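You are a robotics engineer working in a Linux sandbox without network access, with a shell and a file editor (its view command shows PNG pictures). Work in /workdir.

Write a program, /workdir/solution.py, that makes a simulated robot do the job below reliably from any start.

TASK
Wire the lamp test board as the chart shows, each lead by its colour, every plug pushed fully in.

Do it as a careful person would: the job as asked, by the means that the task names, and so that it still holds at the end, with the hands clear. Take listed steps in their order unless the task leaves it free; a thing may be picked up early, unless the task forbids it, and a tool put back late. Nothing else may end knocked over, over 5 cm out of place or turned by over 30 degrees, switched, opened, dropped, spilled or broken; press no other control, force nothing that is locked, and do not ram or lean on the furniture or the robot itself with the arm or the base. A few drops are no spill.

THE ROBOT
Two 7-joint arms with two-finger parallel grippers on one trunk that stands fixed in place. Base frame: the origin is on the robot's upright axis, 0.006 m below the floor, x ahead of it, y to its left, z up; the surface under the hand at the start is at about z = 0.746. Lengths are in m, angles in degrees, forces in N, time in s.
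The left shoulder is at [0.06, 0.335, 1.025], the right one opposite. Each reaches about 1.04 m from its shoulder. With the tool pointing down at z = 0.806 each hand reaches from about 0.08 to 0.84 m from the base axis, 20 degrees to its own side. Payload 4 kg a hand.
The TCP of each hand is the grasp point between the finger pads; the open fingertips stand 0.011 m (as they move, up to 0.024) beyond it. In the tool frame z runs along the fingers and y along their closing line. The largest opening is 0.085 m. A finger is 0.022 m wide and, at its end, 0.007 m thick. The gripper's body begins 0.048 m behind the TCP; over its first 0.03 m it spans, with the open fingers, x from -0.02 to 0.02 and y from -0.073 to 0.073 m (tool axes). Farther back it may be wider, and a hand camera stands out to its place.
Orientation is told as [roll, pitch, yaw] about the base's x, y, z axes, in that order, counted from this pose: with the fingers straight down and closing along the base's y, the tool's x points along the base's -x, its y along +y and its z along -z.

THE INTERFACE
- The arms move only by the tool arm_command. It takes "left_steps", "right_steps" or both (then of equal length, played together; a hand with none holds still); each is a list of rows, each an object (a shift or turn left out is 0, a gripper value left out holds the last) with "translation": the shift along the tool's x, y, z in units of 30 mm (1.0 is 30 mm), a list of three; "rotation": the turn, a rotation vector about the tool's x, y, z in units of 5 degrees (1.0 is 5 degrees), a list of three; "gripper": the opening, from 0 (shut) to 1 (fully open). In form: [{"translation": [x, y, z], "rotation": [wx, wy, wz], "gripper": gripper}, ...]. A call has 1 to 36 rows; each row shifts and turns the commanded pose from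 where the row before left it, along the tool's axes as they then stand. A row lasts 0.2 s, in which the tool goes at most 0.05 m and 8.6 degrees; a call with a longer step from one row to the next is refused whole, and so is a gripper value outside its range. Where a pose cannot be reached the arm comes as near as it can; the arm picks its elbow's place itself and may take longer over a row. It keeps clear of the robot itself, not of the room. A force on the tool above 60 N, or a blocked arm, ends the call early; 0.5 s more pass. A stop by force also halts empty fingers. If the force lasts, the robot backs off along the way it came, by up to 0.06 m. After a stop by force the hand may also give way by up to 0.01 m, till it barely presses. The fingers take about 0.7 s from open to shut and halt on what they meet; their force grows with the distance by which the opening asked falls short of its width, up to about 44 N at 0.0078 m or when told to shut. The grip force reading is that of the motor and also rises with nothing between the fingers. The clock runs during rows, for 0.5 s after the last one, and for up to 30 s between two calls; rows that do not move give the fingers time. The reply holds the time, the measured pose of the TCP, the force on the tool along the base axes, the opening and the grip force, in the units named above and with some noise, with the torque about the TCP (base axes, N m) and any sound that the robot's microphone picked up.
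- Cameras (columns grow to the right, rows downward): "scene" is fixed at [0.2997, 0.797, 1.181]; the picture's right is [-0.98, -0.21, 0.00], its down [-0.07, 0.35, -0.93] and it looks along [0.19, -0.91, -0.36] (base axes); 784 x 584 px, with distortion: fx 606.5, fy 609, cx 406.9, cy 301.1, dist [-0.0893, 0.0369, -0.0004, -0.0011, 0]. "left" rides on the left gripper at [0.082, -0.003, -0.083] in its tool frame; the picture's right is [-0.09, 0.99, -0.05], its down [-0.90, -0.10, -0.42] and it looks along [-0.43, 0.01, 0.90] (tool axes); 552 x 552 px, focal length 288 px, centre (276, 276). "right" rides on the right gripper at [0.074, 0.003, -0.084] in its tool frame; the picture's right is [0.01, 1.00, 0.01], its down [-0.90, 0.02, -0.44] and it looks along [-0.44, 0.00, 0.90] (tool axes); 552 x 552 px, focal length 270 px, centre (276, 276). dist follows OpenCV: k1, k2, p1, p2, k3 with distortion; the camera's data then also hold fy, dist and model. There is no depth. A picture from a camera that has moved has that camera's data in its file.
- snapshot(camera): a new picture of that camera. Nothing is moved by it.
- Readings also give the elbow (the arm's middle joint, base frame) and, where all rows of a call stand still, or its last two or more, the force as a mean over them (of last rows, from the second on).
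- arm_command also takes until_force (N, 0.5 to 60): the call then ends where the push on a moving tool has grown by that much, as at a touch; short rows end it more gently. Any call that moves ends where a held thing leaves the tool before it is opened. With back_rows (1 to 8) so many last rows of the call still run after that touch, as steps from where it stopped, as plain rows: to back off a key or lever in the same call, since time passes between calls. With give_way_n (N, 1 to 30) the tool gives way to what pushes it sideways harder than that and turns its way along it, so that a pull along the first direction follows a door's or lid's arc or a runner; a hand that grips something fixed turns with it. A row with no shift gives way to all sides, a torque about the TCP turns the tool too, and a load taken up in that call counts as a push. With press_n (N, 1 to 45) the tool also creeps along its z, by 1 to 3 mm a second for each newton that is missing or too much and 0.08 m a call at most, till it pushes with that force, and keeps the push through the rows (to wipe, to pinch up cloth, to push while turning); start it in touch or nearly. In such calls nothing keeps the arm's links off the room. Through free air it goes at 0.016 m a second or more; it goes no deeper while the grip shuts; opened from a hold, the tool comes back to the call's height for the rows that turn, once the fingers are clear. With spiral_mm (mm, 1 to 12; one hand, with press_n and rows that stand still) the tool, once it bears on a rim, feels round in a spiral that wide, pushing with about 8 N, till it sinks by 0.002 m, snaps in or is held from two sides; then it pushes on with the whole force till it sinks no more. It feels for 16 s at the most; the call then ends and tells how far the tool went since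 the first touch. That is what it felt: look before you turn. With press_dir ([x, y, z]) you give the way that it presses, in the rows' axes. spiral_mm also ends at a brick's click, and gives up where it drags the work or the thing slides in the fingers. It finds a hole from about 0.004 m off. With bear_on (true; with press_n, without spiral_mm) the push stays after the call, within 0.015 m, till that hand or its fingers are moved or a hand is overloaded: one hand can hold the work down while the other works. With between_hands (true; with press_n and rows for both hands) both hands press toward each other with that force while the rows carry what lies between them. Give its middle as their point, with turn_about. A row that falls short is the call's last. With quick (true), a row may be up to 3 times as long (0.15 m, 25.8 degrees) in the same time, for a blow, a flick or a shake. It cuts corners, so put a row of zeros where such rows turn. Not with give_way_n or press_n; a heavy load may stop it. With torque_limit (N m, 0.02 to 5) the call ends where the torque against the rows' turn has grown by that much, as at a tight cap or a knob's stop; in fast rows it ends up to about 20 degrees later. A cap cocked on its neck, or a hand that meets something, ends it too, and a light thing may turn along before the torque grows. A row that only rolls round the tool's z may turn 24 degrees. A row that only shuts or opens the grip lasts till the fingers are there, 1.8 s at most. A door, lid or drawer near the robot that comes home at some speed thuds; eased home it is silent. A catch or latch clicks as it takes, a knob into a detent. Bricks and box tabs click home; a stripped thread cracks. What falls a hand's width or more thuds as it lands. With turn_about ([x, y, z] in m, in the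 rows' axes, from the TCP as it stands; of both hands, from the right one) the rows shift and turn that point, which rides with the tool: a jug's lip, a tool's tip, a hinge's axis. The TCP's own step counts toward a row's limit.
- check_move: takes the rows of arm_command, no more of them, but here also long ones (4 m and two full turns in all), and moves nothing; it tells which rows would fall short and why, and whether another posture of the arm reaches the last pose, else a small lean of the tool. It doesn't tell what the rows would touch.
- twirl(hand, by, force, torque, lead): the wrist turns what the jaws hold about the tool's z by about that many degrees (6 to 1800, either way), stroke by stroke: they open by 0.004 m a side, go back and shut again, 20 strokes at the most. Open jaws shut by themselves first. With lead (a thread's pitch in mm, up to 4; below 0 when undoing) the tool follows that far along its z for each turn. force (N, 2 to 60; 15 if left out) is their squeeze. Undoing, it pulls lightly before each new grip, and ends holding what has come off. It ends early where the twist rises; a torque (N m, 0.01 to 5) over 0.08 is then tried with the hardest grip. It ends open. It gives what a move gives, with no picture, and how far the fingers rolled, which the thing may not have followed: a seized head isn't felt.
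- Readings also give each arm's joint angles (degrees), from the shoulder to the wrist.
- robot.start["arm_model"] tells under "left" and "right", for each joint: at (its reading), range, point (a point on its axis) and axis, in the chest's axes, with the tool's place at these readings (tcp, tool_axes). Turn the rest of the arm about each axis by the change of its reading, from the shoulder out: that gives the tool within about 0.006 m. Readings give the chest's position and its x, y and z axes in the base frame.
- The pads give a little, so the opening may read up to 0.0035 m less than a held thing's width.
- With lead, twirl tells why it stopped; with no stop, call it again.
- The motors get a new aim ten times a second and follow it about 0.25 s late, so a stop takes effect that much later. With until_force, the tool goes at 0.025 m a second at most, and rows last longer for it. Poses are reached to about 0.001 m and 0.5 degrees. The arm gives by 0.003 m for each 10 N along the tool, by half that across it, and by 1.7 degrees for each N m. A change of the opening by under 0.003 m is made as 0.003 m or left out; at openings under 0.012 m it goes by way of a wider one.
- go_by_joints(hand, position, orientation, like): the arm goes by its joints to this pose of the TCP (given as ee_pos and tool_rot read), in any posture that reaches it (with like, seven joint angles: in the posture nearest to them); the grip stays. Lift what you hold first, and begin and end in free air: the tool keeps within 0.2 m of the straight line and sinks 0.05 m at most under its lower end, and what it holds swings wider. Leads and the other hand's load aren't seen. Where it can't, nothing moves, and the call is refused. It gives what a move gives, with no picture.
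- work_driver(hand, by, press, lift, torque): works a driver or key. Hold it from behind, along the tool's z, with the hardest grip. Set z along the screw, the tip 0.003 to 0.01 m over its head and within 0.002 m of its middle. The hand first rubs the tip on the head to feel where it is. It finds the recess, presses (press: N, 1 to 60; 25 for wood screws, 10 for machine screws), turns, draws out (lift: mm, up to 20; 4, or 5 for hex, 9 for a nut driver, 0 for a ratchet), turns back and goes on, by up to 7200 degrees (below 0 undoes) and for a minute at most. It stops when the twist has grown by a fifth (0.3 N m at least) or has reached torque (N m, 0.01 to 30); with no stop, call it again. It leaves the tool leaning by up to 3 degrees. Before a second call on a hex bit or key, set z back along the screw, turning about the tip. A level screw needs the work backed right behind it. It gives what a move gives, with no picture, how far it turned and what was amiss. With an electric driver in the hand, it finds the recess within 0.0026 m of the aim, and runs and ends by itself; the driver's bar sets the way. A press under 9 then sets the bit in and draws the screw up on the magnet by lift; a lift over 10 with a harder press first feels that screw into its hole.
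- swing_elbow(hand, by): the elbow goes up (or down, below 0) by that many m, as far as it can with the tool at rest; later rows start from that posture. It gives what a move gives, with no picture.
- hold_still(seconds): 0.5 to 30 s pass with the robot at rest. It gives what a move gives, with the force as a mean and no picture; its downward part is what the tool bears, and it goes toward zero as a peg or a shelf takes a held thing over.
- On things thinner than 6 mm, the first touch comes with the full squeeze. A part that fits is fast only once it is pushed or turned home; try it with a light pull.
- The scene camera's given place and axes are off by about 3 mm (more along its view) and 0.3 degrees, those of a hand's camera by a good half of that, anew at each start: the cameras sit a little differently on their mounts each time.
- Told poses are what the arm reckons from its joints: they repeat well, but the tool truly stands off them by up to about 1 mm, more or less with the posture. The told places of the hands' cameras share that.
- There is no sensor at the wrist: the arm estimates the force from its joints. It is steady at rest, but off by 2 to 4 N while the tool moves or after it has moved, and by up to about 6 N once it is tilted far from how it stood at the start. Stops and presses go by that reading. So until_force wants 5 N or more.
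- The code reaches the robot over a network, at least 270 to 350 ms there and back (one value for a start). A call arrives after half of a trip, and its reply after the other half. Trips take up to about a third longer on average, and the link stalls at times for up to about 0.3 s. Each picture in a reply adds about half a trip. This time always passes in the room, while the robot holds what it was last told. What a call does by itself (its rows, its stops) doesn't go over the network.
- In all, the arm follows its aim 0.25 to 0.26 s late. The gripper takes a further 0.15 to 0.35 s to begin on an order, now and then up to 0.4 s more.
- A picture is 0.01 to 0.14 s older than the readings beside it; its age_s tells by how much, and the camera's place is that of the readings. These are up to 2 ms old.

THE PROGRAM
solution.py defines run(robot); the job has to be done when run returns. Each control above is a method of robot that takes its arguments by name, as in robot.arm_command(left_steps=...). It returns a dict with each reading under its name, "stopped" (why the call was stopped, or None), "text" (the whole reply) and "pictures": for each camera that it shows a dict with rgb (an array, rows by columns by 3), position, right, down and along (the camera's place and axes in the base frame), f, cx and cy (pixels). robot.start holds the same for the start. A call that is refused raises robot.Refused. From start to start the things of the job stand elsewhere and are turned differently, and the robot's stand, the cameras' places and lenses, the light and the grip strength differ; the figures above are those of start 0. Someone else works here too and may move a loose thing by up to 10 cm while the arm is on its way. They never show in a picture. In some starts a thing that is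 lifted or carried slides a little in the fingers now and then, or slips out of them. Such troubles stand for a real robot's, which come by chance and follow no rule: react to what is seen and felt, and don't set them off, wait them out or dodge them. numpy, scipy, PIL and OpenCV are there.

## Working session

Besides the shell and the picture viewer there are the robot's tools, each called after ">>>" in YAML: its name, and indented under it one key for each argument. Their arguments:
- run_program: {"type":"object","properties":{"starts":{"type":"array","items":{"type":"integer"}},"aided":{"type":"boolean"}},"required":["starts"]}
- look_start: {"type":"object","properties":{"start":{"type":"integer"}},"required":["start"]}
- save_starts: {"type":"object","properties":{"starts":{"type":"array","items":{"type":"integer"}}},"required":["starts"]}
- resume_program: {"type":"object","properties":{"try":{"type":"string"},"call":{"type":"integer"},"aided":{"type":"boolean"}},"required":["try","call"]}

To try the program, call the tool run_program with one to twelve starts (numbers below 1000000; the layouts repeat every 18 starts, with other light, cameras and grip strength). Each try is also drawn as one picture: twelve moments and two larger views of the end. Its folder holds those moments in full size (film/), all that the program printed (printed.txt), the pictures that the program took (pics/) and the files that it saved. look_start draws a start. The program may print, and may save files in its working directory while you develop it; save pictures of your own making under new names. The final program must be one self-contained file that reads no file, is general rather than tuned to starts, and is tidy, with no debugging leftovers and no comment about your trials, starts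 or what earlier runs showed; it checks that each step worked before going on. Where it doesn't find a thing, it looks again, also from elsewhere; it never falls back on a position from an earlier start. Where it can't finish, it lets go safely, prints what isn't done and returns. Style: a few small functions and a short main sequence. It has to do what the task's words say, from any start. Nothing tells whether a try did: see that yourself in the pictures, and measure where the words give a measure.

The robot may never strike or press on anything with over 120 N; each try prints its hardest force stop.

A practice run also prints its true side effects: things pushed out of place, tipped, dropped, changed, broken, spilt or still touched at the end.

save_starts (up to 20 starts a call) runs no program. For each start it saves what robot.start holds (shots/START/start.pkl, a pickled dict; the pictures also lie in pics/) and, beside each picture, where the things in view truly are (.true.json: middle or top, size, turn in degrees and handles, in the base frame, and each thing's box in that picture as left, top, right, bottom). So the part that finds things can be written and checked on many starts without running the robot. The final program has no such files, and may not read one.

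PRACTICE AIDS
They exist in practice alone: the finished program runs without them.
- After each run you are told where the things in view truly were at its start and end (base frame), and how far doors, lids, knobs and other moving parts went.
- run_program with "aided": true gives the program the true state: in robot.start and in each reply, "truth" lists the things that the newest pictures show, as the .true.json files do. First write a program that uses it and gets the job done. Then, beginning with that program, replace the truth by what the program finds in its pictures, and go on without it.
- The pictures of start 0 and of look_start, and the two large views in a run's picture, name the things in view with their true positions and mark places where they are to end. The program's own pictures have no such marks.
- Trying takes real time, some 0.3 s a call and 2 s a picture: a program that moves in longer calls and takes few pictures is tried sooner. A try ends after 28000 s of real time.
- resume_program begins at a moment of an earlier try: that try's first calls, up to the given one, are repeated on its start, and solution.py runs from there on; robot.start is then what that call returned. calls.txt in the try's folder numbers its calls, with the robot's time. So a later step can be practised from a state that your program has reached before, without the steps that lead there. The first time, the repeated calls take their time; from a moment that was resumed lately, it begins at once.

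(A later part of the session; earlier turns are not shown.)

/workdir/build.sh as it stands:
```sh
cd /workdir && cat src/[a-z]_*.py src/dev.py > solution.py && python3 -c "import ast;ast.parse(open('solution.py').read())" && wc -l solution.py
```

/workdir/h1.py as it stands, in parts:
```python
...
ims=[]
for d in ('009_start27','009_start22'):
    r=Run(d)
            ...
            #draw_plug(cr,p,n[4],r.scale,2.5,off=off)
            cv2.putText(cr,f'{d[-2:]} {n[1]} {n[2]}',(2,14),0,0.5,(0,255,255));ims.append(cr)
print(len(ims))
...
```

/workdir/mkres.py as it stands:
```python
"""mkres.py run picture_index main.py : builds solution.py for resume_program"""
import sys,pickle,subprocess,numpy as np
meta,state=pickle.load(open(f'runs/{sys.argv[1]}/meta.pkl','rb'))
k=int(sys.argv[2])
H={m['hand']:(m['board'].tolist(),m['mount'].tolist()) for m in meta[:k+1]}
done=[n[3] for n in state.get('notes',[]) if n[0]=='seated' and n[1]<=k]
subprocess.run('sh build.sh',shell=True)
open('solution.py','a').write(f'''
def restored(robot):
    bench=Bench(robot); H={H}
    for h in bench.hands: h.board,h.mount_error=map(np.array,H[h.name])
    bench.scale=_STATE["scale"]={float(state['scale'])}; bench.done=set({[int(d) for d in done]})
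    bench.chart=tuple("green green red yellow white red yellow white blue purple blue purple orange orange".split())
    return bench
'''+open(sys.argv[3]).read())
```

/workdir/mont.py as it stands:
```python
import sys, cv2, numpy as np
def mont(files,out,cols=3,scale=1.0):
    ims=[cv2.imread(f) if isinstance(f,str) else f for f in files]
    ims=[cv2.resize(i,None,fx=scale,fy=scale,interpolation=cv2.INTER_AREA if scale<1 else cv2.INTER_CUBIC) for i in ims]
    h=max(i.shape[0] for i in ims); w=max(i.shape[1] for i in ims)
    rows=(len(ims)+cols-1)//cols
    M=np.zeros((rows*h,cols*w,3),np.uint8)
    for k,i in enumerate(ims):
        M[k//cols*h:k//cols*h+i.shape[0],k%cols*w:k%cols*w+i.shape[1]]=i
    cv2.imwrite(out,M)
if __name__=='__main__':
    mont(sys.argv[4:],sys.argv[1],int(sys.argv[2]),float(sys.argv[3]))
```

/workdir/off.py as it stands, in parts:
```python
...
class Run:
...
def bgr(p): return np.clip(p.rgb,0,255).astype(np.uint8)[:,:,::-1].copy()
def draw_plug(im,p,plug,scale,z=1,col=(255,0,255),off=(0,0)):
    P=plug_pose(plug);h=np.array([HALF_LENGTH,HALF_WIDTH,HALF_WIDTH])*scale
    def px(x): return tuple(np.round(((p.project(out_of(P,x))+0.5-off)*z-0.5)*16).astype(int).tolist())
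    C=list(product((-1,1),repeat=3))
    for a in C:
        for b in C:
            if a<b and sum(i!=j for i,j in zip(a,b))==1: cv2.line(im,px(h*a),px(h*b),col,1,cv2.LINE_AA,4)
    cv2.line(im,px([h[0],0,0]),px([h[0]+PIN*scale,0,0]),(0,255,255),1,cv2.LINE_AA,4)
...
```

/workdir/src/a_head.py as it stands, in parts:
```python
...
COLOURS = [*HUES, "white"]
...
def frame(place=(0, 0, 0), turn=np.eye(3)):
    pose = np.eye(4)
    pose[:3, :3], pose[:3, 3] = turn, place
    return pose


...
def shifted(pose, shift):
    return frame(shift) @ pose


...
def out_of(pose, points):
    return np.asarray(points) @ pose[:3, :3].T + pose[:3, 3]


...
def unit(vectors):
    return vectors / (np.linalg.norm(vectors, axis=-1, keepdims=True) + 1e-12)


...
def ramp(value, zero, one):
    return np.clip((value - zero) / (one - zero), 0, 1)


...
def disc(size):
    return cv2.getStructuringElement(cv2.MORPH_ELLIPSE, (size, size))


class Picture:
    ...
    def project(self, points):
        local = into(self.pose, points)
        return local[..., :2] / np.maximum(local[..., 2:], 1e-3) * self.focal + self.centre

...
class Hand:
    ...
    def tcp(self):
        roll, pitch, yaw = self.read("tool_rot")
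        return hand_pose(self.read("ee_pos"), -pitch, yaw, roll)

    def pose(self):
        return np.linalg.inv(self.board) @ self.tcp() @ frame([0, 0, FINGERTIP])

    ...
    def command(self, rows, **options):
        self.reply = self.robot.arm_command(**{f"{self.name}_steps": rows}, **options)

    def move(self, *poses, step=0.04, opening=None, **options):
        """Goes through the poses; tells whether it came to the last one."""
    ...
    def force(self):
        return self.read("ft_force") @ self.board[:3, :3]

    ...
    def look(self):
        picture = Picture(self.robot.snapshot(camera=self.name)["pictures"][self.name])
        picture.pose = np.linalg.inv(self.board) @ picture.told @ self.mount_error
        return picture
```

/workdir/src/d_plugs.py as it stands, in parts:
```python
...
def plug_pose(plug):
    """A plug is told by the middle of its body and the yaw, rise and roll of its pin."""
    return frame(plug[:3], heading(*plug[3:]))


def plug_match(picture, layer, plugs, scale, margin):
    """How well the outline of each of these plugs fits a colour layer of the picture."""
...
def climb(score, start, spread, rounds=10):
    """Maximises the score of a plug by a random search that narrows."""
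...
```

```bash
cd /workdir && grep -n -E " 42[3-7]\.[0-9]" runs/009_start27/calls.txt | cut -c1-200; head -3 runs/009_start27/calls.txt | cut -c1-300
cat > m2.py <<'E'
def run(robot):
    b=restored(robot); L,R=b.hands
    base=L.pose()
    true=np.array([-0.0346,0.2205,0.0373])
    for dy,dz,sp in [(0,0,5),(0,-3.5,5),(0,4,5),(3,-3,6),(0,-6,8),(0,7,8),(0,-12,5)]:
        S=frame(true+[0.002,dy/1000,dz/1000],base[:3,:3])
        L.move(shifted(S,[-0.004,0,0]),step=0.006); L.move(S,step=0.006)
        t0=L.reply['time_s']; p0=L.pose()[:3,3]
        d=(np.array([1,0,0])@L.pose()[:3,:3]).tolist()
        try:
            L.command([{}]*3,press_n=12,spiral_mm=sp,press_dir=d)
        except robot.Refused as e:
            print(e); break
        print(dy,dz,sp,'t',round(L.reply['time_s']-t0,1),(p0*1000).round(1),(L.pose()[:3,3]*1000).round(1),L.force().round(),L.reply['stopped'],[x for x in L.reply["text"].split("\n") if not x.startswith(("left_", "right_", "chest", "time"))])
        L.aim=L.tcp()
        L.move(shifted(L.pose(),[-0.02,0,0]),step=0.005)
        print('   back',(L.pose()[:3,3]*1000).round(1))
        L.look()
E
```

```text
184:184 424.0 s arm_command
185:185 424.5 s snapshot
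186:186 426.3 s arm_command
1 2.6 s go_by_joints
2 6.8 s go_by_joints
3 8.4 s arm_command
```

```bash
cd /workdir && python3 mkres.py 009_start27 50 m2.py
```

```text
1106 solution.py
```

>>> resume_program:
  try: "009_start27"
  call: 186

```text
start 27: the program ran to its end; ended at 517 s after 35 calls; force stops 0; side effects: lb green lead b is still touched; picture: runs/015_start27/film.png
truly, at the start (base frame, m): red lead middle [0.423, 0.329, 0.744]; red plug middle [0.505, 0.375, 0.747], turned -96.0 degrees; red plug middle [0.526, 0.307, 0.747], turned -94.0 degrees; green lead middle [0.435, 0.255, 0.744]; green plug middle [0.535, 0.24, 0.747], turned -108.0 degrees; green plug middle [0.518, 0.218, 0.747], turned -103.0 degrees; white lead middle [0.409, 0.175, 0.744]; white plug middle [0.508, 0.153, 0.747], turned -112.0 degrees; white plug middle [0.488, 0.129, 0.747], turned -103.0 degrees; yellow lead middle [0.436, 0.098, 0.744]; yellow plug middle [0.535, 0.077, 0.747], turned -131.0 degrees; yellow plug middle [0.505, 0.042, 0.747], turned -131.0 degrees; purple lead middle [0.351, 0.03, 0.744]; purple plug middle [0.445, 0.002, 0.747], turned -119.0 degrees; purple plug middle [0.424, -0.036, 0.747], turned -122.0 degrees; orange lead middle [0.399, -0.066, 0.744]
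truly, at the end (base frame, m): red lead middle [0.423, 0.33, 0.744]; red plug middle [0.503, 0.388, 0.747], turned -88.0 degrees; red plug middle [0.526, 0.307, 0.747], turned -94.0 degrees; green lead middle [0.479, 0.26, 0.752]; green plug middle [0.499, 0.361, 0.748], turned -31.0 degrees; green plug middle [0.591, 0.267, 0.772], turned -97.0 degrees; white lead middle [0.409, 0.175, 0.744]; white plug middle [0.508, 0.153, 0.747], turned -112.0 degrees; white plug middle [0.488, 0.129, 0.747], turned -103.0 degrees; yellow lead middle [0.436, 0.098, 0.744]; yellow plug middle [0.535, 0.077, 0.747], turned -131.0 degrees; yellow plug middle [0.505, 0.042, 0.747], turned -131.0 degrees; purple lead middle [0.351, 0.03, 0.744]; purple plug middle [0.445, 0.002, 0.747], turned -119.0 degrees; purple plug middle [0.424, -0.036, 0.747], turned -122.0 degrees; orange lead middle [0.411, -0.124, 0.745]
 the measured one ["left joints allow a turn about the tool's z of: [160.0, -230.0]", 'the left tool went since the first touch: [0.0074, -0.002, 0.0045]', 'stopped in row 3 (left hand): it sank and bears again, or is held from two sides; the commanded pose is now the measured one']
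   back [-43.2 219.8  38.6]
0 4 5 t 2.9 [-33.3 221.1  41.1] [-24.7 220.3  38.5] [-3. -1. -1.] stopped in row 3 (left hand): it sank and bears again, or is held from two sides; the commanded pose is now the measured one ["left joints allow a turn about the tool's z of: [160.0, -230.0]", 'the left tool went since the first touch: [0.0061, -0.0008, -0.0003]', 'stopped in row 3 (left hand): it sank and bears again, or is held from two sides; the commanded pose is now the measured one']
   back [-44.6 220.3  38.7]
3 -3 6 t 8.6 [-32.  223.4  34.7] [-24.8 220.   38.6] [-2. -0. -0.] stopped in row 3 (left hand): it sank and bears again, or is held from two sides; the commanded pose is now the measured one ["left joints allow a turn about the tool's z of: [160.0, -230.0]", 'the left tool went since the first touch: [0.0069, -0.0044, 0.005]', 'stopped in row 3 (left hand): it sank and bears again, or is held from two sides; the commanded pose is now the measured one']
   back [-44.  219.7  38.3]
0 -6 8 t 8.4 [-32.3 220.1  31. ] [-24.6 219.7  38.1] [-3.  0. -1.] stopped in row 3 (left hand): it sank and bears again, or is held from two sides; the commanded pose is now the measured one ["left joints allow a turn about the tool's z of: [160.0, -230.0]", 'the left tool went since the first touch: [0.0071, -0.0014, 0.0071]', 'stopped in row 3 (left hand): it sank and bears again, or is held from two sides; the commanded pose is now the measured one']
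   back [-44.6 219.8  38.2]
0 7 8 t 7.9 [-32.3 221.3  44. ] [-24.8 220.2  39. ] [-3.  1.  0.] stopped in row 3 (left hand): it sank and bears again, or is held from two sides; the commanded pose is now the measured one ["left joints allow a turn about the tool's z of: [160.0, -230.0]", 'the left tool went since the first touch: [0.0073, -0.001, -0.0052]', 'stopped in row 3 (left hand): it sank and bears again, or is held from two sides; the commanded pose is now the measured one']
   back [-43.9 220.4  39.3]
0 -12 5 t 17.5 [-32.7 220.3  24.8] [-31.2 217.9  30.8] [-9.  5.  1.] None ["left joints allow a turn about the tool's z of: [160.0, -230.0]", 'the left tool went since the first touch: [-0.0002, -0.0022, 0.0057]']
   back [-46.8 214.   31.2]
```

```bash
cd /workdir && cut -c1-130 runs/015_start27/printed.txt
```

```text
0 0 5 t 7.7 [-32.6 220.2  37.1] [-22.8 220.4  37.8] [-4. -1.  1.] stopped in row 3 (left hand): it sank and bears again, or is hel
   back [-43.  220.1  37.9]
0 -3.5 5 t 5.7 [-32.4 220.7  34.1] [-23.8 219.9  37.8] [-3.  1. -1.] stopped in row 3 (left hand): it sank and bears again, or is 
   back [-43.2 219.8  38.6]
0 4 5 t 2.9 [-33.3 221.1  41.1] [-24.7 220.3  38.5] [-3. -1. -1.] stopped in row 3 (left hand): it sank and bears again, or is hel
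   back [-44.6 220.3  38.7]
3 -3 6 t 8.6 [-32.  223.4  34.7] [-24.8 220.   38.6] [-2. -0. -0.] stopped in row 3 (left hand): it sank and bears again, or is he
   back [-44.  219.7  38.3]
0 -6 8 t 8.4 [-32.3 220.1  31. ] [-24.6 219.7  38.1] [-3.  0. -1.] stopped in row 3 (left hand): it sank and bears again, or is he
   back [-44.6 219.8  38.2]
0 7 8 t 7.9 [-32.3 221.3  44. ] [-24.8 220.2  39. ] [-3.  1.  0.] stopped in row 3 (left hand): it sank and bears again, or is hel
   back [-43.9 220.4  39.3]
0 -12 5 t 17.5 [-32.7 220.3  24.8] [-31.2 217.9  30.8] [-9.  5.  1.] None ["left joints allow a turn about the tool's z of: [160.0
   back [-46.8 214.   31.2]
```

```bash
cd /workdir
for r in 010 011 012 013 014; do echo == $r; sed -n '/^def run(robot):/h;/^def run(robot):/!H;${x;p}' runs/${r}_start22/solution.py | grep -E "press_n|hand_pose" | cut -c1-160; cut -c1-170 runs/${r}_start22/printed.txt | head -26; done
```

```text
== 010
        P=hand_pose([0.003,y+d,0.09],0,yaw,-roll)
    P=hand_pose([0.003,y+0.075,0.09],0,25,-50)
        L.command([{}]*8,press_n=40,press_dir=(-L.tcp()[2,:3]).tolist(),bear_on=True)
50 0.06 every row is in reach
50 0.08 every row is in reach
50 0.1 every row is in reach
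50 0.12 every row is in reach
50 0.15 every row is in reach
60 0.06 every row is in reach
60 0.08 every row is in reach
60 0.1 every row is in reach
60 0.12 every row is in reach
60 0.15 every row is in reach
40 0.06 every row is in reach
40 0.08 every row is in reach
40 0.1 every row is in reach
40 0.12 every row is in reach
40 0.15 every row is in reach
True
True time_s: 274.2
left_ee_pos: [0.5299, -0.3024, 0.847]
left_tool_rot: [-50.1, 0.0, 9.1]
left_ft_force: [-0.9, -1.2, 0.0]
left_moment: [-0.04, 0.19, 0.13]
left_gripper_width: 0.0851
left_grip_force: 0.1
left_joint angles: [16.5, 73.1, -61.3, 73.2, 63.1, 19.0, 91.1]
left_elbow: [0.4473, 0.224, 1.152]
right_ee_pos: [0.4813, -0.3844, 0.8016]
== 011
    P=hand_pose([0.003,y+0.065,0.09],0,25,-50)
        L.command([{}]*8,press_n=40,press_dir=(-L.tcp()[2,:3]).tolist(),bear_on=True)
True
True
== 012
    P=hand_pose([0.005,y+0.06,0.088],0,25,-50)
        L.command([{"translation":(shift@ax/0.03/4).tolist()}]*4+[{}]*2,press_n=n,press_dir=(-ax[2]).tolist(),bear_on=True)
True
True
== 013
    P=hand_pose([0.005,y+0.06,0.086],0,25,-45)
True
True
0 cmd [ 0.  0. -6.] L [   3.6 -205.3   80.5] [ 1. -1.  2.] [ 20.6  74.4 -62.8  66.5  61.3  27.5  93.2] R -25.2 [-8. -2. -1.]  
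1 cmd [  0.  -0. -12.] L [   3.6 -205.3   80.5] [-3.  2. 10.] [ 20.7  74.4 -62.8  66.5  61.3  27.6  93.3] R -25.2 [-8. -2. -1.]  
2 cmd [ -0.   0. -18.] L [   3.6 -205.3   80.6] [-4.  3. 16.] [ 20.6  74.3 -62.5  66.9  61.5  26.8  93. ] R -25.2 [-8. -2. -1.]  
3 cmd [ -1.   1. -24.] L [   3.7 -205.3   80.6] [-5.  4. 22.] [ 20.5  74.2 -62.2  67.3  61.8  26.   92.6] R -25.2 [-7. -2. -2.]  
4 cmd [ -3.   2. -30.] L [   3.5 -205.2   80.6] [-4.  3. 27.] [ 20.3  74.  -61.6  68.   62.3  24.8  92. ] R -25.2 [-7. -2. -2.]  
5 cmd [ -4.   3. -35.] L [   3.7 -205.2   80.8] [-3.  1. 31.] [ 20.2  73.9 -61.2  68.5  62.6  23.9  91.6] R -25.1 [-12.  -2.   0.]  
6 cmd [ -7.   4. -40.] L [   3.7 -205.2   80.9] [ 0.  0. 34.] [ 20.1  73.6 -60.6  69.2  63.1  22.7  90.9] R -24.8 [-18.  -2.   2.]  
7 cmd [-12.   4. -44.] L [   4.  -205.2   81.1] [ 0. -3.  2.] [ 20.1  72.9 -59.2  70.3  63.7  20.6  89.6] R -24.2 [-5. -1.  2.] stopped in row 3 (left hand): the arm was 
== 014
    P=hand_pose([0.005,y+0.055,0.086],0,25,-45)
True
True
0 d [ -0.   0. -13.] L [   5.2 -209.5   80.5] [-0.  0.  8.] R -25.2 [-8. -2. -1.]  
1 d [ -3.  -1. -18.] L [   5.1 -209.5   80.6] [-1.  2. 19.] R -25.2 [-8. -2. -1.]  
2 d [ -6.   1. -29.] L [   5.2 -209.5   80.7] [ 0.  4. 30.] R -25.2 [-12.  -2.   0.]  
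3 d [-11.   3. -33.] L [   5.3 -209.6   80.8] [ 8. -2. 32.] R -24.8 [-17.  -2.   2.]  
4 d [-14.   2. -32.] L [   5.3 -209.6   80.7] [12. -3. 29.] R -24.2 [-22.  -1.   4.]  
5 d [-18.   0. -30.] L [   5.2 -209.5   80.7] [17. -3. 27.] R -23.2 [-26.  -2.   5.]  
6 d [-19.  -2. -29.] L [   5.2 -209.5   80.8] [20. -4. 25.] R -23.2 [-32.  -2.   8.]  
7 d [-19.  -3. -29.] L [   5.3 -209.6   80.8] [19. -2. 25.] R -23.1 [-37.  -3.   9.]  
8 d [-19.  -4. -29.] L [   4.4 -209.1   80.7] [15.  1. 26.] R -17.9 [-34.  -2.  10.]  True
9 d [-20.  -4. -28.] L [   4.4 -209.1   80.7] [19. -0. 25.] R -17.8 [-39.  -2.  11.]  
10 d [-20.  -4. -28.] L [   4.4 -209.1   80.7] [19. -1. 25.] R -17.6 [-44.  -2.  12.]  
11 d [-20.  -5. -29.] L [   2.1 -208.9   80.3] [11.  4. 25.] R -11.1 [-35.  -3.   7.]  
12 d [-21.  -3. -28.] L [  -0.4 -208.3   80.3] [17.  2. 24.] R -8.8 [-37.  -3.   8.]  
13 d [-19.  -3. -29.] L [ -20.4 -211.8   50.6] [ 0. -1.  0.] R 12.7 [-4. -5. -5.]  
```

```bash
cd /workdir && for r in 011 012; do echo == $r; tail -22 runs/${r}_start22/solution.py | cut -c1-200; sed -e "s/'press_dir': \[[^]]*\]//" runs/${r}_start22/log.txt | cut -c1-260 | head -30; done
```

```text
== 011

def restored(robot):
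    bench=Bench(robot); H={'left': ([[0.9622715383343623, 0.27209095264565486, 0.0, 0.583325195676859], [-0.27209095264565486, 0.9622715383343623, 0.0, -0.13638133741503164], [0.0, 0.0, 0.999999999999
    for h in bench.hands: h.board,h.mount_error=map(np.array,H[h.name])
    bench.scale=_STATE["scale"]=0.9879306580636802; bench.done=set([])
    bench.chart=tuple("green green red yellow white red yellow white blue purple blue purple orange orange".split())
    return bench
def run(robot):
    b=restored(robot); L,R=b.hands
    y=b.sockets[13,1]
    P=hand_pose([0.003,y+0.065,0.09],0,25,-50)
    print(L.move(shifted(backed(P,0.08),[0,0,0.04]),opening=0))
    print(L.move(P,step=0.015))
    if abs(L.pose()[0,3]-0.003)<0.004:
        L.command([{}]*8,press_n=40,press_dir=(-L.tcp()[2,:3]).tolist(),bear_on=True)
        robot.snapshot(camera="scene"); L.look(); R.look()
        for i in range(7):
            s=push(R,0.004); L.reply=R.reply
            log(L.pose()[:3,3],L.force())
            if s or R.pose()[0,3]>-0.012: break
        ease_off(R); let_go(R); R.look()
        L.aim=L.tcp(); L.move(shifted(L.pose(),[0,0,0.03]),step=0.01)
[p0]    cmd 265.7 l 19  [ -23.9 -144.4  181.3] [-49.9   0.    9.2] F [-1.  0. -3.] w 0.0 q [  8  64 -68  81  59  25  91] 
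[p0]    cmd 268.2 l 8  [   1.7 -200.7   89.4] [-49.9   0.    9.2] F [-3. -1. -1.] w 0.0 q [ 18  73 -61  72  63  20  91] 
[p0]    cmd 270.6 l 8 {'press_n': 40, , 'bear_on': True} [   2.2 -199.6   81.4] [-51.6  -0.8   9.2] F [-17.  14.  38.] w 0.0 q [ 18  73 -58  74  65  15  89] 
[p2]    cmd 273.9 r 4  [ -25.2 -265.8   36.1] [ -0.2 -14.1 -15.4] F [-13.  -2.  -0.] w 0.0117 q [-39  42 -48 122  74  35 102] 
[p2] [ 0.0022 -0.1996  0.0813] [-17.0203  14.6205  39.    ]
[p2]    cmd 275.6 r 4  [ -22.  -266.4   35.9] [ -0.2 -14.1 -15.4] F [-14.  -2.   0.] w 0.0117 q [-39  42 -48 122  74  35 102] 
[p2] [ 0.0041 -0.2004  0.0817] [-12.7292  11.5731  38.2   ]
[p2]    cmd 277.4 r 5  [ -20.3 -266.6   36.1] [ -0.3 -13.9 -15.3] F [-21.  -3.   2.] w 0.0117 q [-40  42 -49 121  73  35 103] 
[p2] [ 0.0052 -0.2005  0.0818] [-12.2481  11.7092  37.9   ]
[p2]    cmd 279.1 r 4  [ -17.5 -266.9   35.9] [ -0.4 -13.8 -15.4] F [-20.  -3.   4.] w 0.0117 q [-40  43 -49 121  72  36 104] 
[p2] [ 0.0069 -0.2009  0.0819] [-9.7289  8.6804 37.7   ]
[p2]    cmd 280.7 r 4  [ -15.6 -266.9   35.7] [ -0.4 -13.7 -15.3] F [-23.  -3.   4.] w 0.0117 q [-40  43 -49 120  72  36 105] 
[p2] [ 0.0082 -0.201   0.0819] [-8.6956  9.8039 38.5   ]
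[p2]    cmd 282.4 r 4  [ -13.2 -267.5   35.7] [ -0.5 -13.4 -15.3] F [-26.  -3.   6.] w 0.0117 q [-40  44 -49 119  71  37 106] 
[p2] [ 0.0099 -0.2008  0.0817] [-6.6244  8.7268 38.5   ]
[p2]    cmd 284.2 r 5  [  -8.9 -267.7   35.6] [ -0.5 -13.3 -15.3] F [-25.  -3.   4.] w 0.0117 q [-40  44 -49 118  71  37 107] 
[p2] [ 0.0121 -0.2014  0.0816] [-4.8187  6.0159 38.4   ]
[p2]    cmd 285.7 r 3  [  -8.9 -267.8   35.5] [ -0.6 -13.4 -15.2] F [-7.  0. -1.] w 0.0117 q [-40  44 -50 119  71  38 106] 
[p2]    cmd 288.3 r 1  [  -8.3 -267.9   34.3] [ -0.6 -13.5 -15.1] F [-1. -0. -0.] w 0.0224 q [-40  44 -50 119  72  37 106] 
[p2]    cmd 290.0 r 4  [ -19.2 -267.2   93.5] [ -0.7 -13.9 -15.1] F [ 2.  0. -1.] w 0.0224 q [-46  38 -58 118  60  42 115] 
[p3]    cmd 292.2 l 4  [  10.9 -200.8   81.4] [-51.1  -0.8   9.6] F [ 6. -1.  9.] w 0.0 q [ 18  74 -59  72  64  17  90] 
== 012
    bench.scale=_STATE["scale"]=0.9879306580636802; bench.done=set([])
    bench.chart=tuple("green green red yellow white red yellow white blue purple blue purple orange orange".split())
    return bench
def run(robot):
    b=restored(robot); L,R=b.hands
    y=b.sockets[13,1]
    P=hand_pose([0.005,y+0.06,0.088],0,25,-50)
    print(L.move(shifted(backed(P,0.08),[0,0,0.04]),opening=0))
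    print(L.move(P,step=0.015))
    total=np.zeros(3); shift=np.zeros(3)
    for n in (25,44,44,44):
        ax=L.board[:3,:3].T@L.tcp()[:3,:3]
        L.command([{"translation":(shift@ax/0.03/4).tolist()}]*4+[{}]*2,press_n=n,press_dir=(-ax[2]).tolist(),bear_on=True)
        total+=shift; log(total)
        shift=np.r_[(L.force()[:2]-[15,0])*0.0005,0]
    for i in range(8):
        s=push(R,0.004); L.reply=R.reply
        log(L.pose()[:3,3],L.force())
        if s or R.pose()[0,3]>-0.012: break
    ease_off(R); let_go(R); R.look()
    L.aim=L.tcp(); p=L.pose(); L.move(shifted(p,[0,0,0.035]-total),shifted(p,[0,0,0.08]-total),step=0.01)
    R.look()
[p0]    cmd 265.7 l 19  [ -21.1 -149.4  179.3] [-49.9  -0.1   9. ] F [-1. -0. -2.] w 0.0 q [  9  64 -68  80  59  25  92] 
[p0]    cmd 268.9 l 8  [   4.  -205.1   88.5] [-49.8  -0.1   9. ] F [-2. -2. -1.] w 0.0 q [ 19  74 -61  71  62  20  92] 
[p0]    cmd 271.0 l 6 {'press_n': 25, , 'bear_on': True} [   3.1 -205.5   81.6] [-50.8  -0.5   9. ] F [-11.   8.  24.] w 0.0 q [ 19  74 -59  72  63  17  91] 
[p0] [0. 0. 0.]
[p0]    cmd 273.6 l 6 {'press_n': 44, , 'bear_on': True} [   3.4 -205.7   81.9] [-53.5  -1.8   9.3] F [-2.  0. -0.] w 0.0 q [ 19  72 -54  75  65   9  86] ['stops so far: 1', 'stopped in row 6 (left hand): the arm was blocked (hand on something outside); the co
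[p0] [-0.0131  0.0042  0.    ]
[p0]    cmd 275.6 l 6 {'press_n': 44, , 'bear_on': True} [   3.5 -205.6   82.3] [-55.8  -3.    9.6] F [-6.  8. 37.] w 0.0 q [ 21  69 -46  77  66   1  82] ['stops so far: 1']
[p0] [-0.0214  0.0044  0.    ]
[p0]    cmd 278.2 l 6 {'press_n': 44, , 'bear_on': True} [   3.2 -205.3   82.6] [-57.5  -4.    9.8] F [-2. -0.  0.] w 0.0 q [ 24  66 -38  79  63  -7  80] ['stops so far: 2', 'stopped in row 6 (left hand): the arm was blocked (hand on something outside); the co
[p0] [-0.0317  0.0084  0.    ]
[p0]    cmd 279.8 r 4  [ -25.2 -265.9   36. ] [ -0.1 -14.2 -15.2] F [-10.   1.   4.] w 0.0117 q [-39  42 -48 123  74  34 101] ['stops so far: 2']
[p0] [ 0.003  -0.2053  0.0826] [-1.4016 -0.1885 -0.4   ]
[p0]    cmd 281.5 r 4  [ -24.4 -266.    35.9] [ -0.2 -13.9 -15.3] F [-15.   1.   6.] w 0.0117 q [-39  42 -49 122  74  35 102] ['stops so far: 2']
[p0] [ 0.003  -0.2053  0.0829] [-1.3744 -0.2847 -0.3   ]
[p0]    cmd 283.3 r 5  [ -20.2 -266.5   35.8] [ -0.3 -14.  -15.2] F [-14.   1.   7.] w 0.0117 q [-40  42 -49 121  73  35 103] ['stops so far: 2']
[p0] [ 0.003  -0.2053  0.0828] [-1.4706 -0.3119 -0.4   ]
[p0]    cmd 285.0 r 4  [ -16.8 -267.    35.7] [ -0.3 -13.9 -15.3] F [-16.  -1.   6.] w 0.0117 q [-40  43 -49 121  73  36 104] ['stops so far: 2']
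[p0] [ 0.003  -0.2053  0.0828] [-1.4016 -0.1885 -0.3   ]
[p0]    cmd 286.6 r 4  [ -12.5 -267.3   35.6] [ -0.3 -13.9 -15.3] F [-16.  -1.   8.] w 0.0117 q [-40  43 -49 120  72  36 104] ['stops so far: 2']
[p0] [ 0.003  -0.2053  0.0829] [-1.2091 -0.1341 -0.4   ]
[p0]    cmd 288.3 r 4  [  -8.2 -267.7   35.1] [ -0.4 -13.8 -15.4] F [-14.  -1.   6.] w 0.0117 q [-40  44 -49 119  72  36 105] ['stops so far: 2']
[p0] [ 0.0031 -0.2054  0.0828] [-1.2364 -0.0378 -0.5   ]
[p0]    cmd 289.6 r 2  [  -8.3 -267.8   35.1] [ -0.3 -14.  -15.3] F [-2.  0.  3.] w 0.0117 q [-40  43 -49 120  72  36 105] ['stops so far: 2']
[p0]    cmd 291.2 r 1  [  -8.3 -267.7   34. ] [ -0.3 -14.  -15.3] F [ 0. -0.  0.] w 0.0224 q [-39  43 -48 120  73  36 105] ['stops so far: 2']
[p0]    cmd 292.9 r 4  [ -22.6 -267.9   91.6] [ -0.3 -14.1 -15.4] F [-1.  0. -1.] w 0.0224 q [-46  37 -57 119  60  41 115] ['stops so far: 2']
[p1]    cmd 296.3 l 10  [  35.5 -213.4  162.3] [-57.2  -3.9   9.9] F [-0. -1. -1.] w 0.0 q [ 17  72 -64  69  66  17  92] ['stops so far: 2']
```

View /workdir/runs/014_start22/film.png

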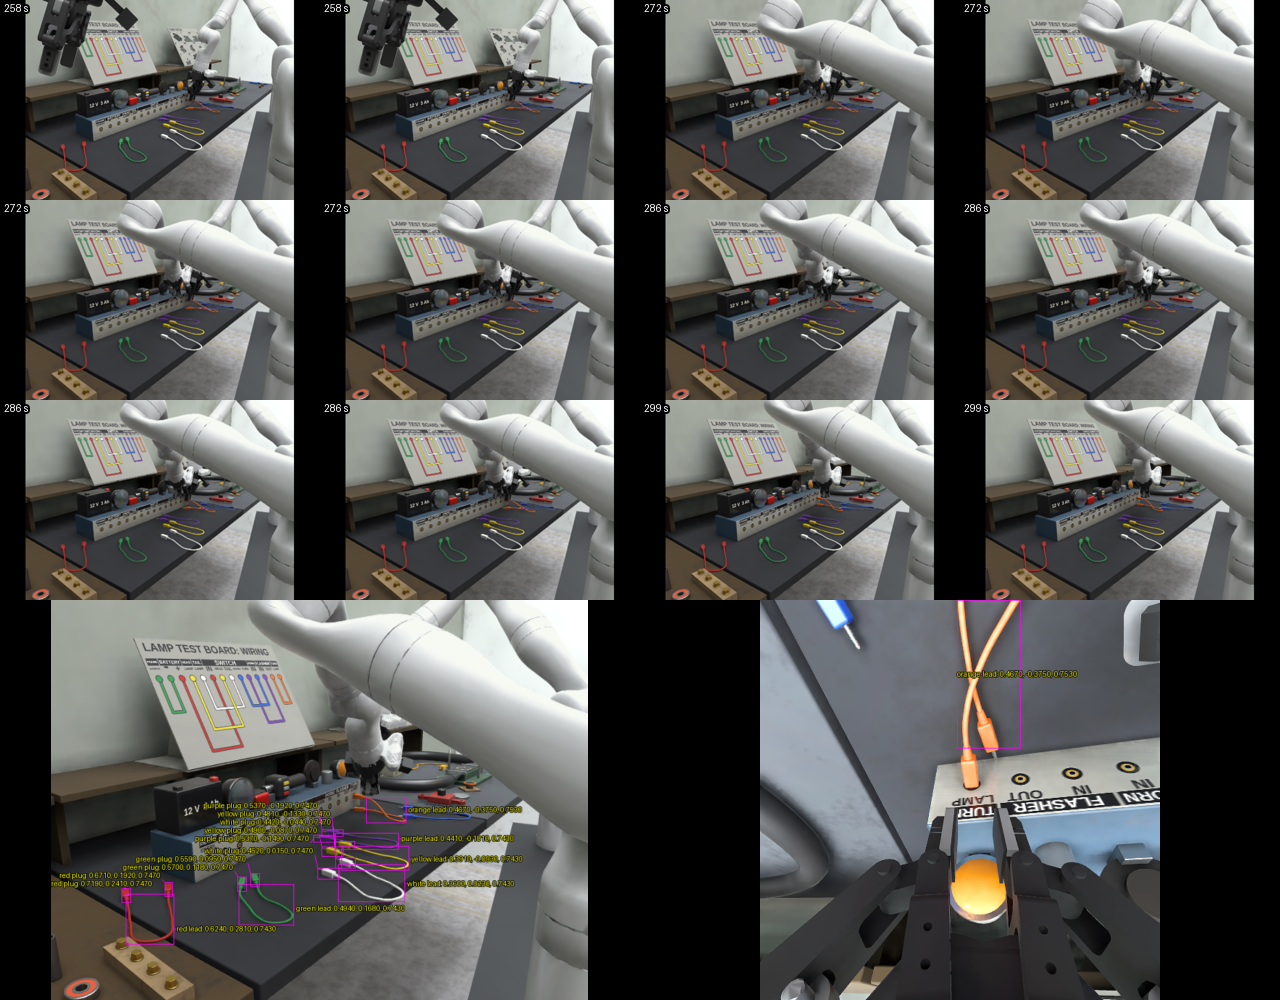

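```bash
cd /workdir && cat > h2.py <<'E'
from off import *
ims=[]
def fit(picture,colour,start,scale):
    hues, saturation, value = picture.shades
    if colour == "white":
        strength = ramp(value, 0.5, 5) * ramp(saturation, 0.3, 0.15)
        floor=0.15
    else:
        strength = saturation * value * (hues == COLOURS.index(colour)); floor=0.4
    layer = strength / np.maximum(cv2.dilate(strength, disc(7)), floor)
    ray = unit(start[:3] - picture.pose[:3, 3])
    def score(plugs):
        change = plugs - start
        strayed = np.abs(change) @ [2, 10, 4, 0, 0.002, 0] + 20*np.abs(change[:, :3] @ ray)
        return plug_match(picture, layer, plugs, scale, 0.001) - strayed
    return layer,*climb(score, start, [0.004, 0.0007, 0.003, 0, 10, 0], rounds=14)
for d in ('009_start27','009_start22'):
    r=Run(d)
    for n in r.state['notes']:
        if n[0]=='held':
            p=r[n[1]]; im=bgr(p)
            layer,q,plug=fit(p,n[2],n[3],r.scale)
            tip=lambda g: out_of(plug_pose(g),[0.0275,0,0])
            print(d[-2:],n[1],n[2],p.meta['hand'],round(q,2),((plug-n[3])*[1e3,1e3,1e3,1,1,1]).round(1),'tip',((tip(plug)-tip(n[3]))*1e3).round(1))
            c=p.project(n[4][:3]).astype(int)
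            off=np.array([c[0]-30,c[1]-50]); 
            for src in (im,np.uint8(np.dstack([layer]*3)*255)):
                cr=src[off[1]:off[1]+100,off[0]:off[0]+60]
                cr=cv2.resize(cr,None,fx=3,fy=3,interpolation=cv2.INTER_CUBIC)
                if src is im: draw_plug(cr,p,plug,r.scale,3,off=off)
                cv2.putText(cr,f'{d[-2:]} {n[1]} {n[2]}',(2,14),0,0.5,(0,255,255));ims.append(cr)
mont(ims[4:28]+ims[32:34]+ims[-14:],'v/a.png',10,1)
E
python3 h2.py
```

```text
27 23 orange right 0.86 [-0.1 -0.1 -0.2  0.   0.8  0. ] tip [-0.1 -0.1  0.2]
27 32 orange right 0.83 [0.1 0.3 0.1 0.  0.8 0. ] tip [0.1 0.3 0.5]
27 41 orange right 0.84 [-0.8  0.2 -1.1  0.  -1.3  0. ] tip [-0.8  0.2 -1.7]
27 50 green left 0.91 [-0.  -0.6 -0.   0.   1.4  0. ] tip [-0.  -0.6  0.6]
27 57 green left 0.87 [-0.4 -0.6 -0.5  0.   0.1  0. ] tip [-0.4 -0.6 -0.5]
27 67 yellow left 0.9 [ 0.1 -0.8  0.2  0.   0.6  0. ] tip [ 0.1 -0.8  0.5]
27 74 yellow left 0.93 [-0.6 -0.8 -0.9  0.   0.4  0. ] tip [-0.6 -0.8 -0.7]
27 84 purple right 0.92 [0.1 0.  0.1 0.  0.8 0. ] tip [0.1 0.  0.5]
27 91 purple right 0.97 [-0.5 -0.  -0.7  0.   3.2  0. ] tip [-0.6 -0.   0.8]
27 101 blue right 0.91 [-0.6  0.4 -0.9  0.   2.   0. ] tip [-0.7  0.4  0. ]
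27 108 blue left 0.89 [-0.5 -0.7 -0.7  0.  -0.1  0. ] tip [-0.5 -0.7 -0.8]
27 122 white left 0.8 [-0.  -0.9 -0.1  0.  -1.7  0. ] tip [-0.  -0.9 -0.9]
27 129 white left 0.83 [ 0.  -0.7  0.   0.  -4.6  0. ] tip [-0.1 -0.7 -2.2]
27 139 red left 0.91 [-0.3 -0.6 -0.5  0.   0.1  0. ] tip [-0.3 -0.6 -0.4]
27 146 red left 1.08 [-0.8 -0.9 -0.8  0.   0.   0. ] tip [-0.8 -0.9 -0.8]
27 156 orange right 0.86 [-0.1 -0.  -0.1  0.  -1.2  0. ] tip [-0.1 -0.  -0.7]
27 163 orange right 0.89 [-0.4  0.3 -0.6  0.   1.   0. ] tip [-0.4  0.3 -0. ]
22 23 orange right 0.91 [ 0.3  0.7  0.   0.  -0.6  0. ] tip [ 0.3  0.7 -0.3]
22 37 orange right 0.89 [0.1 0.4 0.1 0.  0.4 0. ] tip [0.1 0.4 0.3]
22 52 orange right 0.89 [0.2 0.5 0.2 0.  0.3 0. ] tip [0.2 0.5 0.4]
22 67 yellow right 0.91 [-0.1  0.3 -0.1  0.   3.1  0. ] tip [-0.1  0.3  1.5]
22 74 yellow left 0.83 [-0.4 -0.1 -0.6  0.   1.6  0. ] tip [-0.5 -0.1  0.2]
22 84 purple right 0.96 [-0.4  0.1 -0.5  0.   2.7  0. ] tip [-0.4  0.1  0.8]
22 91 purple right 0.94 [-0.   0.5  0.   0.   3.   0. ] tip [-0.1  0.5  1.5]
22 101 blue left 0.87 [-0.9  0.5 -1.3  0.   2.8  0. ] tip [-0.9  0.5  0.1]
22 108 blue right 0.94 [0.3 0.5 0.4 0.  0.4 0. ] tip [0.3 0.5 0.6]
22 118 white right 0.67 [-0.   0.3 -0.3  0.  -4.1  0. ] tip [-0.1  0.3 -2.2]
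22 125 white right 0.9 [ 1.2  0.8 -0.9  0.   4.   0. ] tip [1.1 0.8 1. ]
22 135 red left 0.9 [-0.7  0.2 -1.   0.   2.5  0. ] tip [-0.7  0.2  0.2]
22 142 red left 0.87 [-0.3  0.3 -0.4  0.   2.7  0. ] tip [-0.3  0.3  0.8]
22 152 green left 0.91 [-0.5  0.5 -0.7  0.   5.9  0. ] tip [-0.6  0.5  2.1]
22 159 green left 0.75 [ 2.1  0.3  2.8  0.  -1.7  0. ] tip [2.1 0.3 2. ]
```

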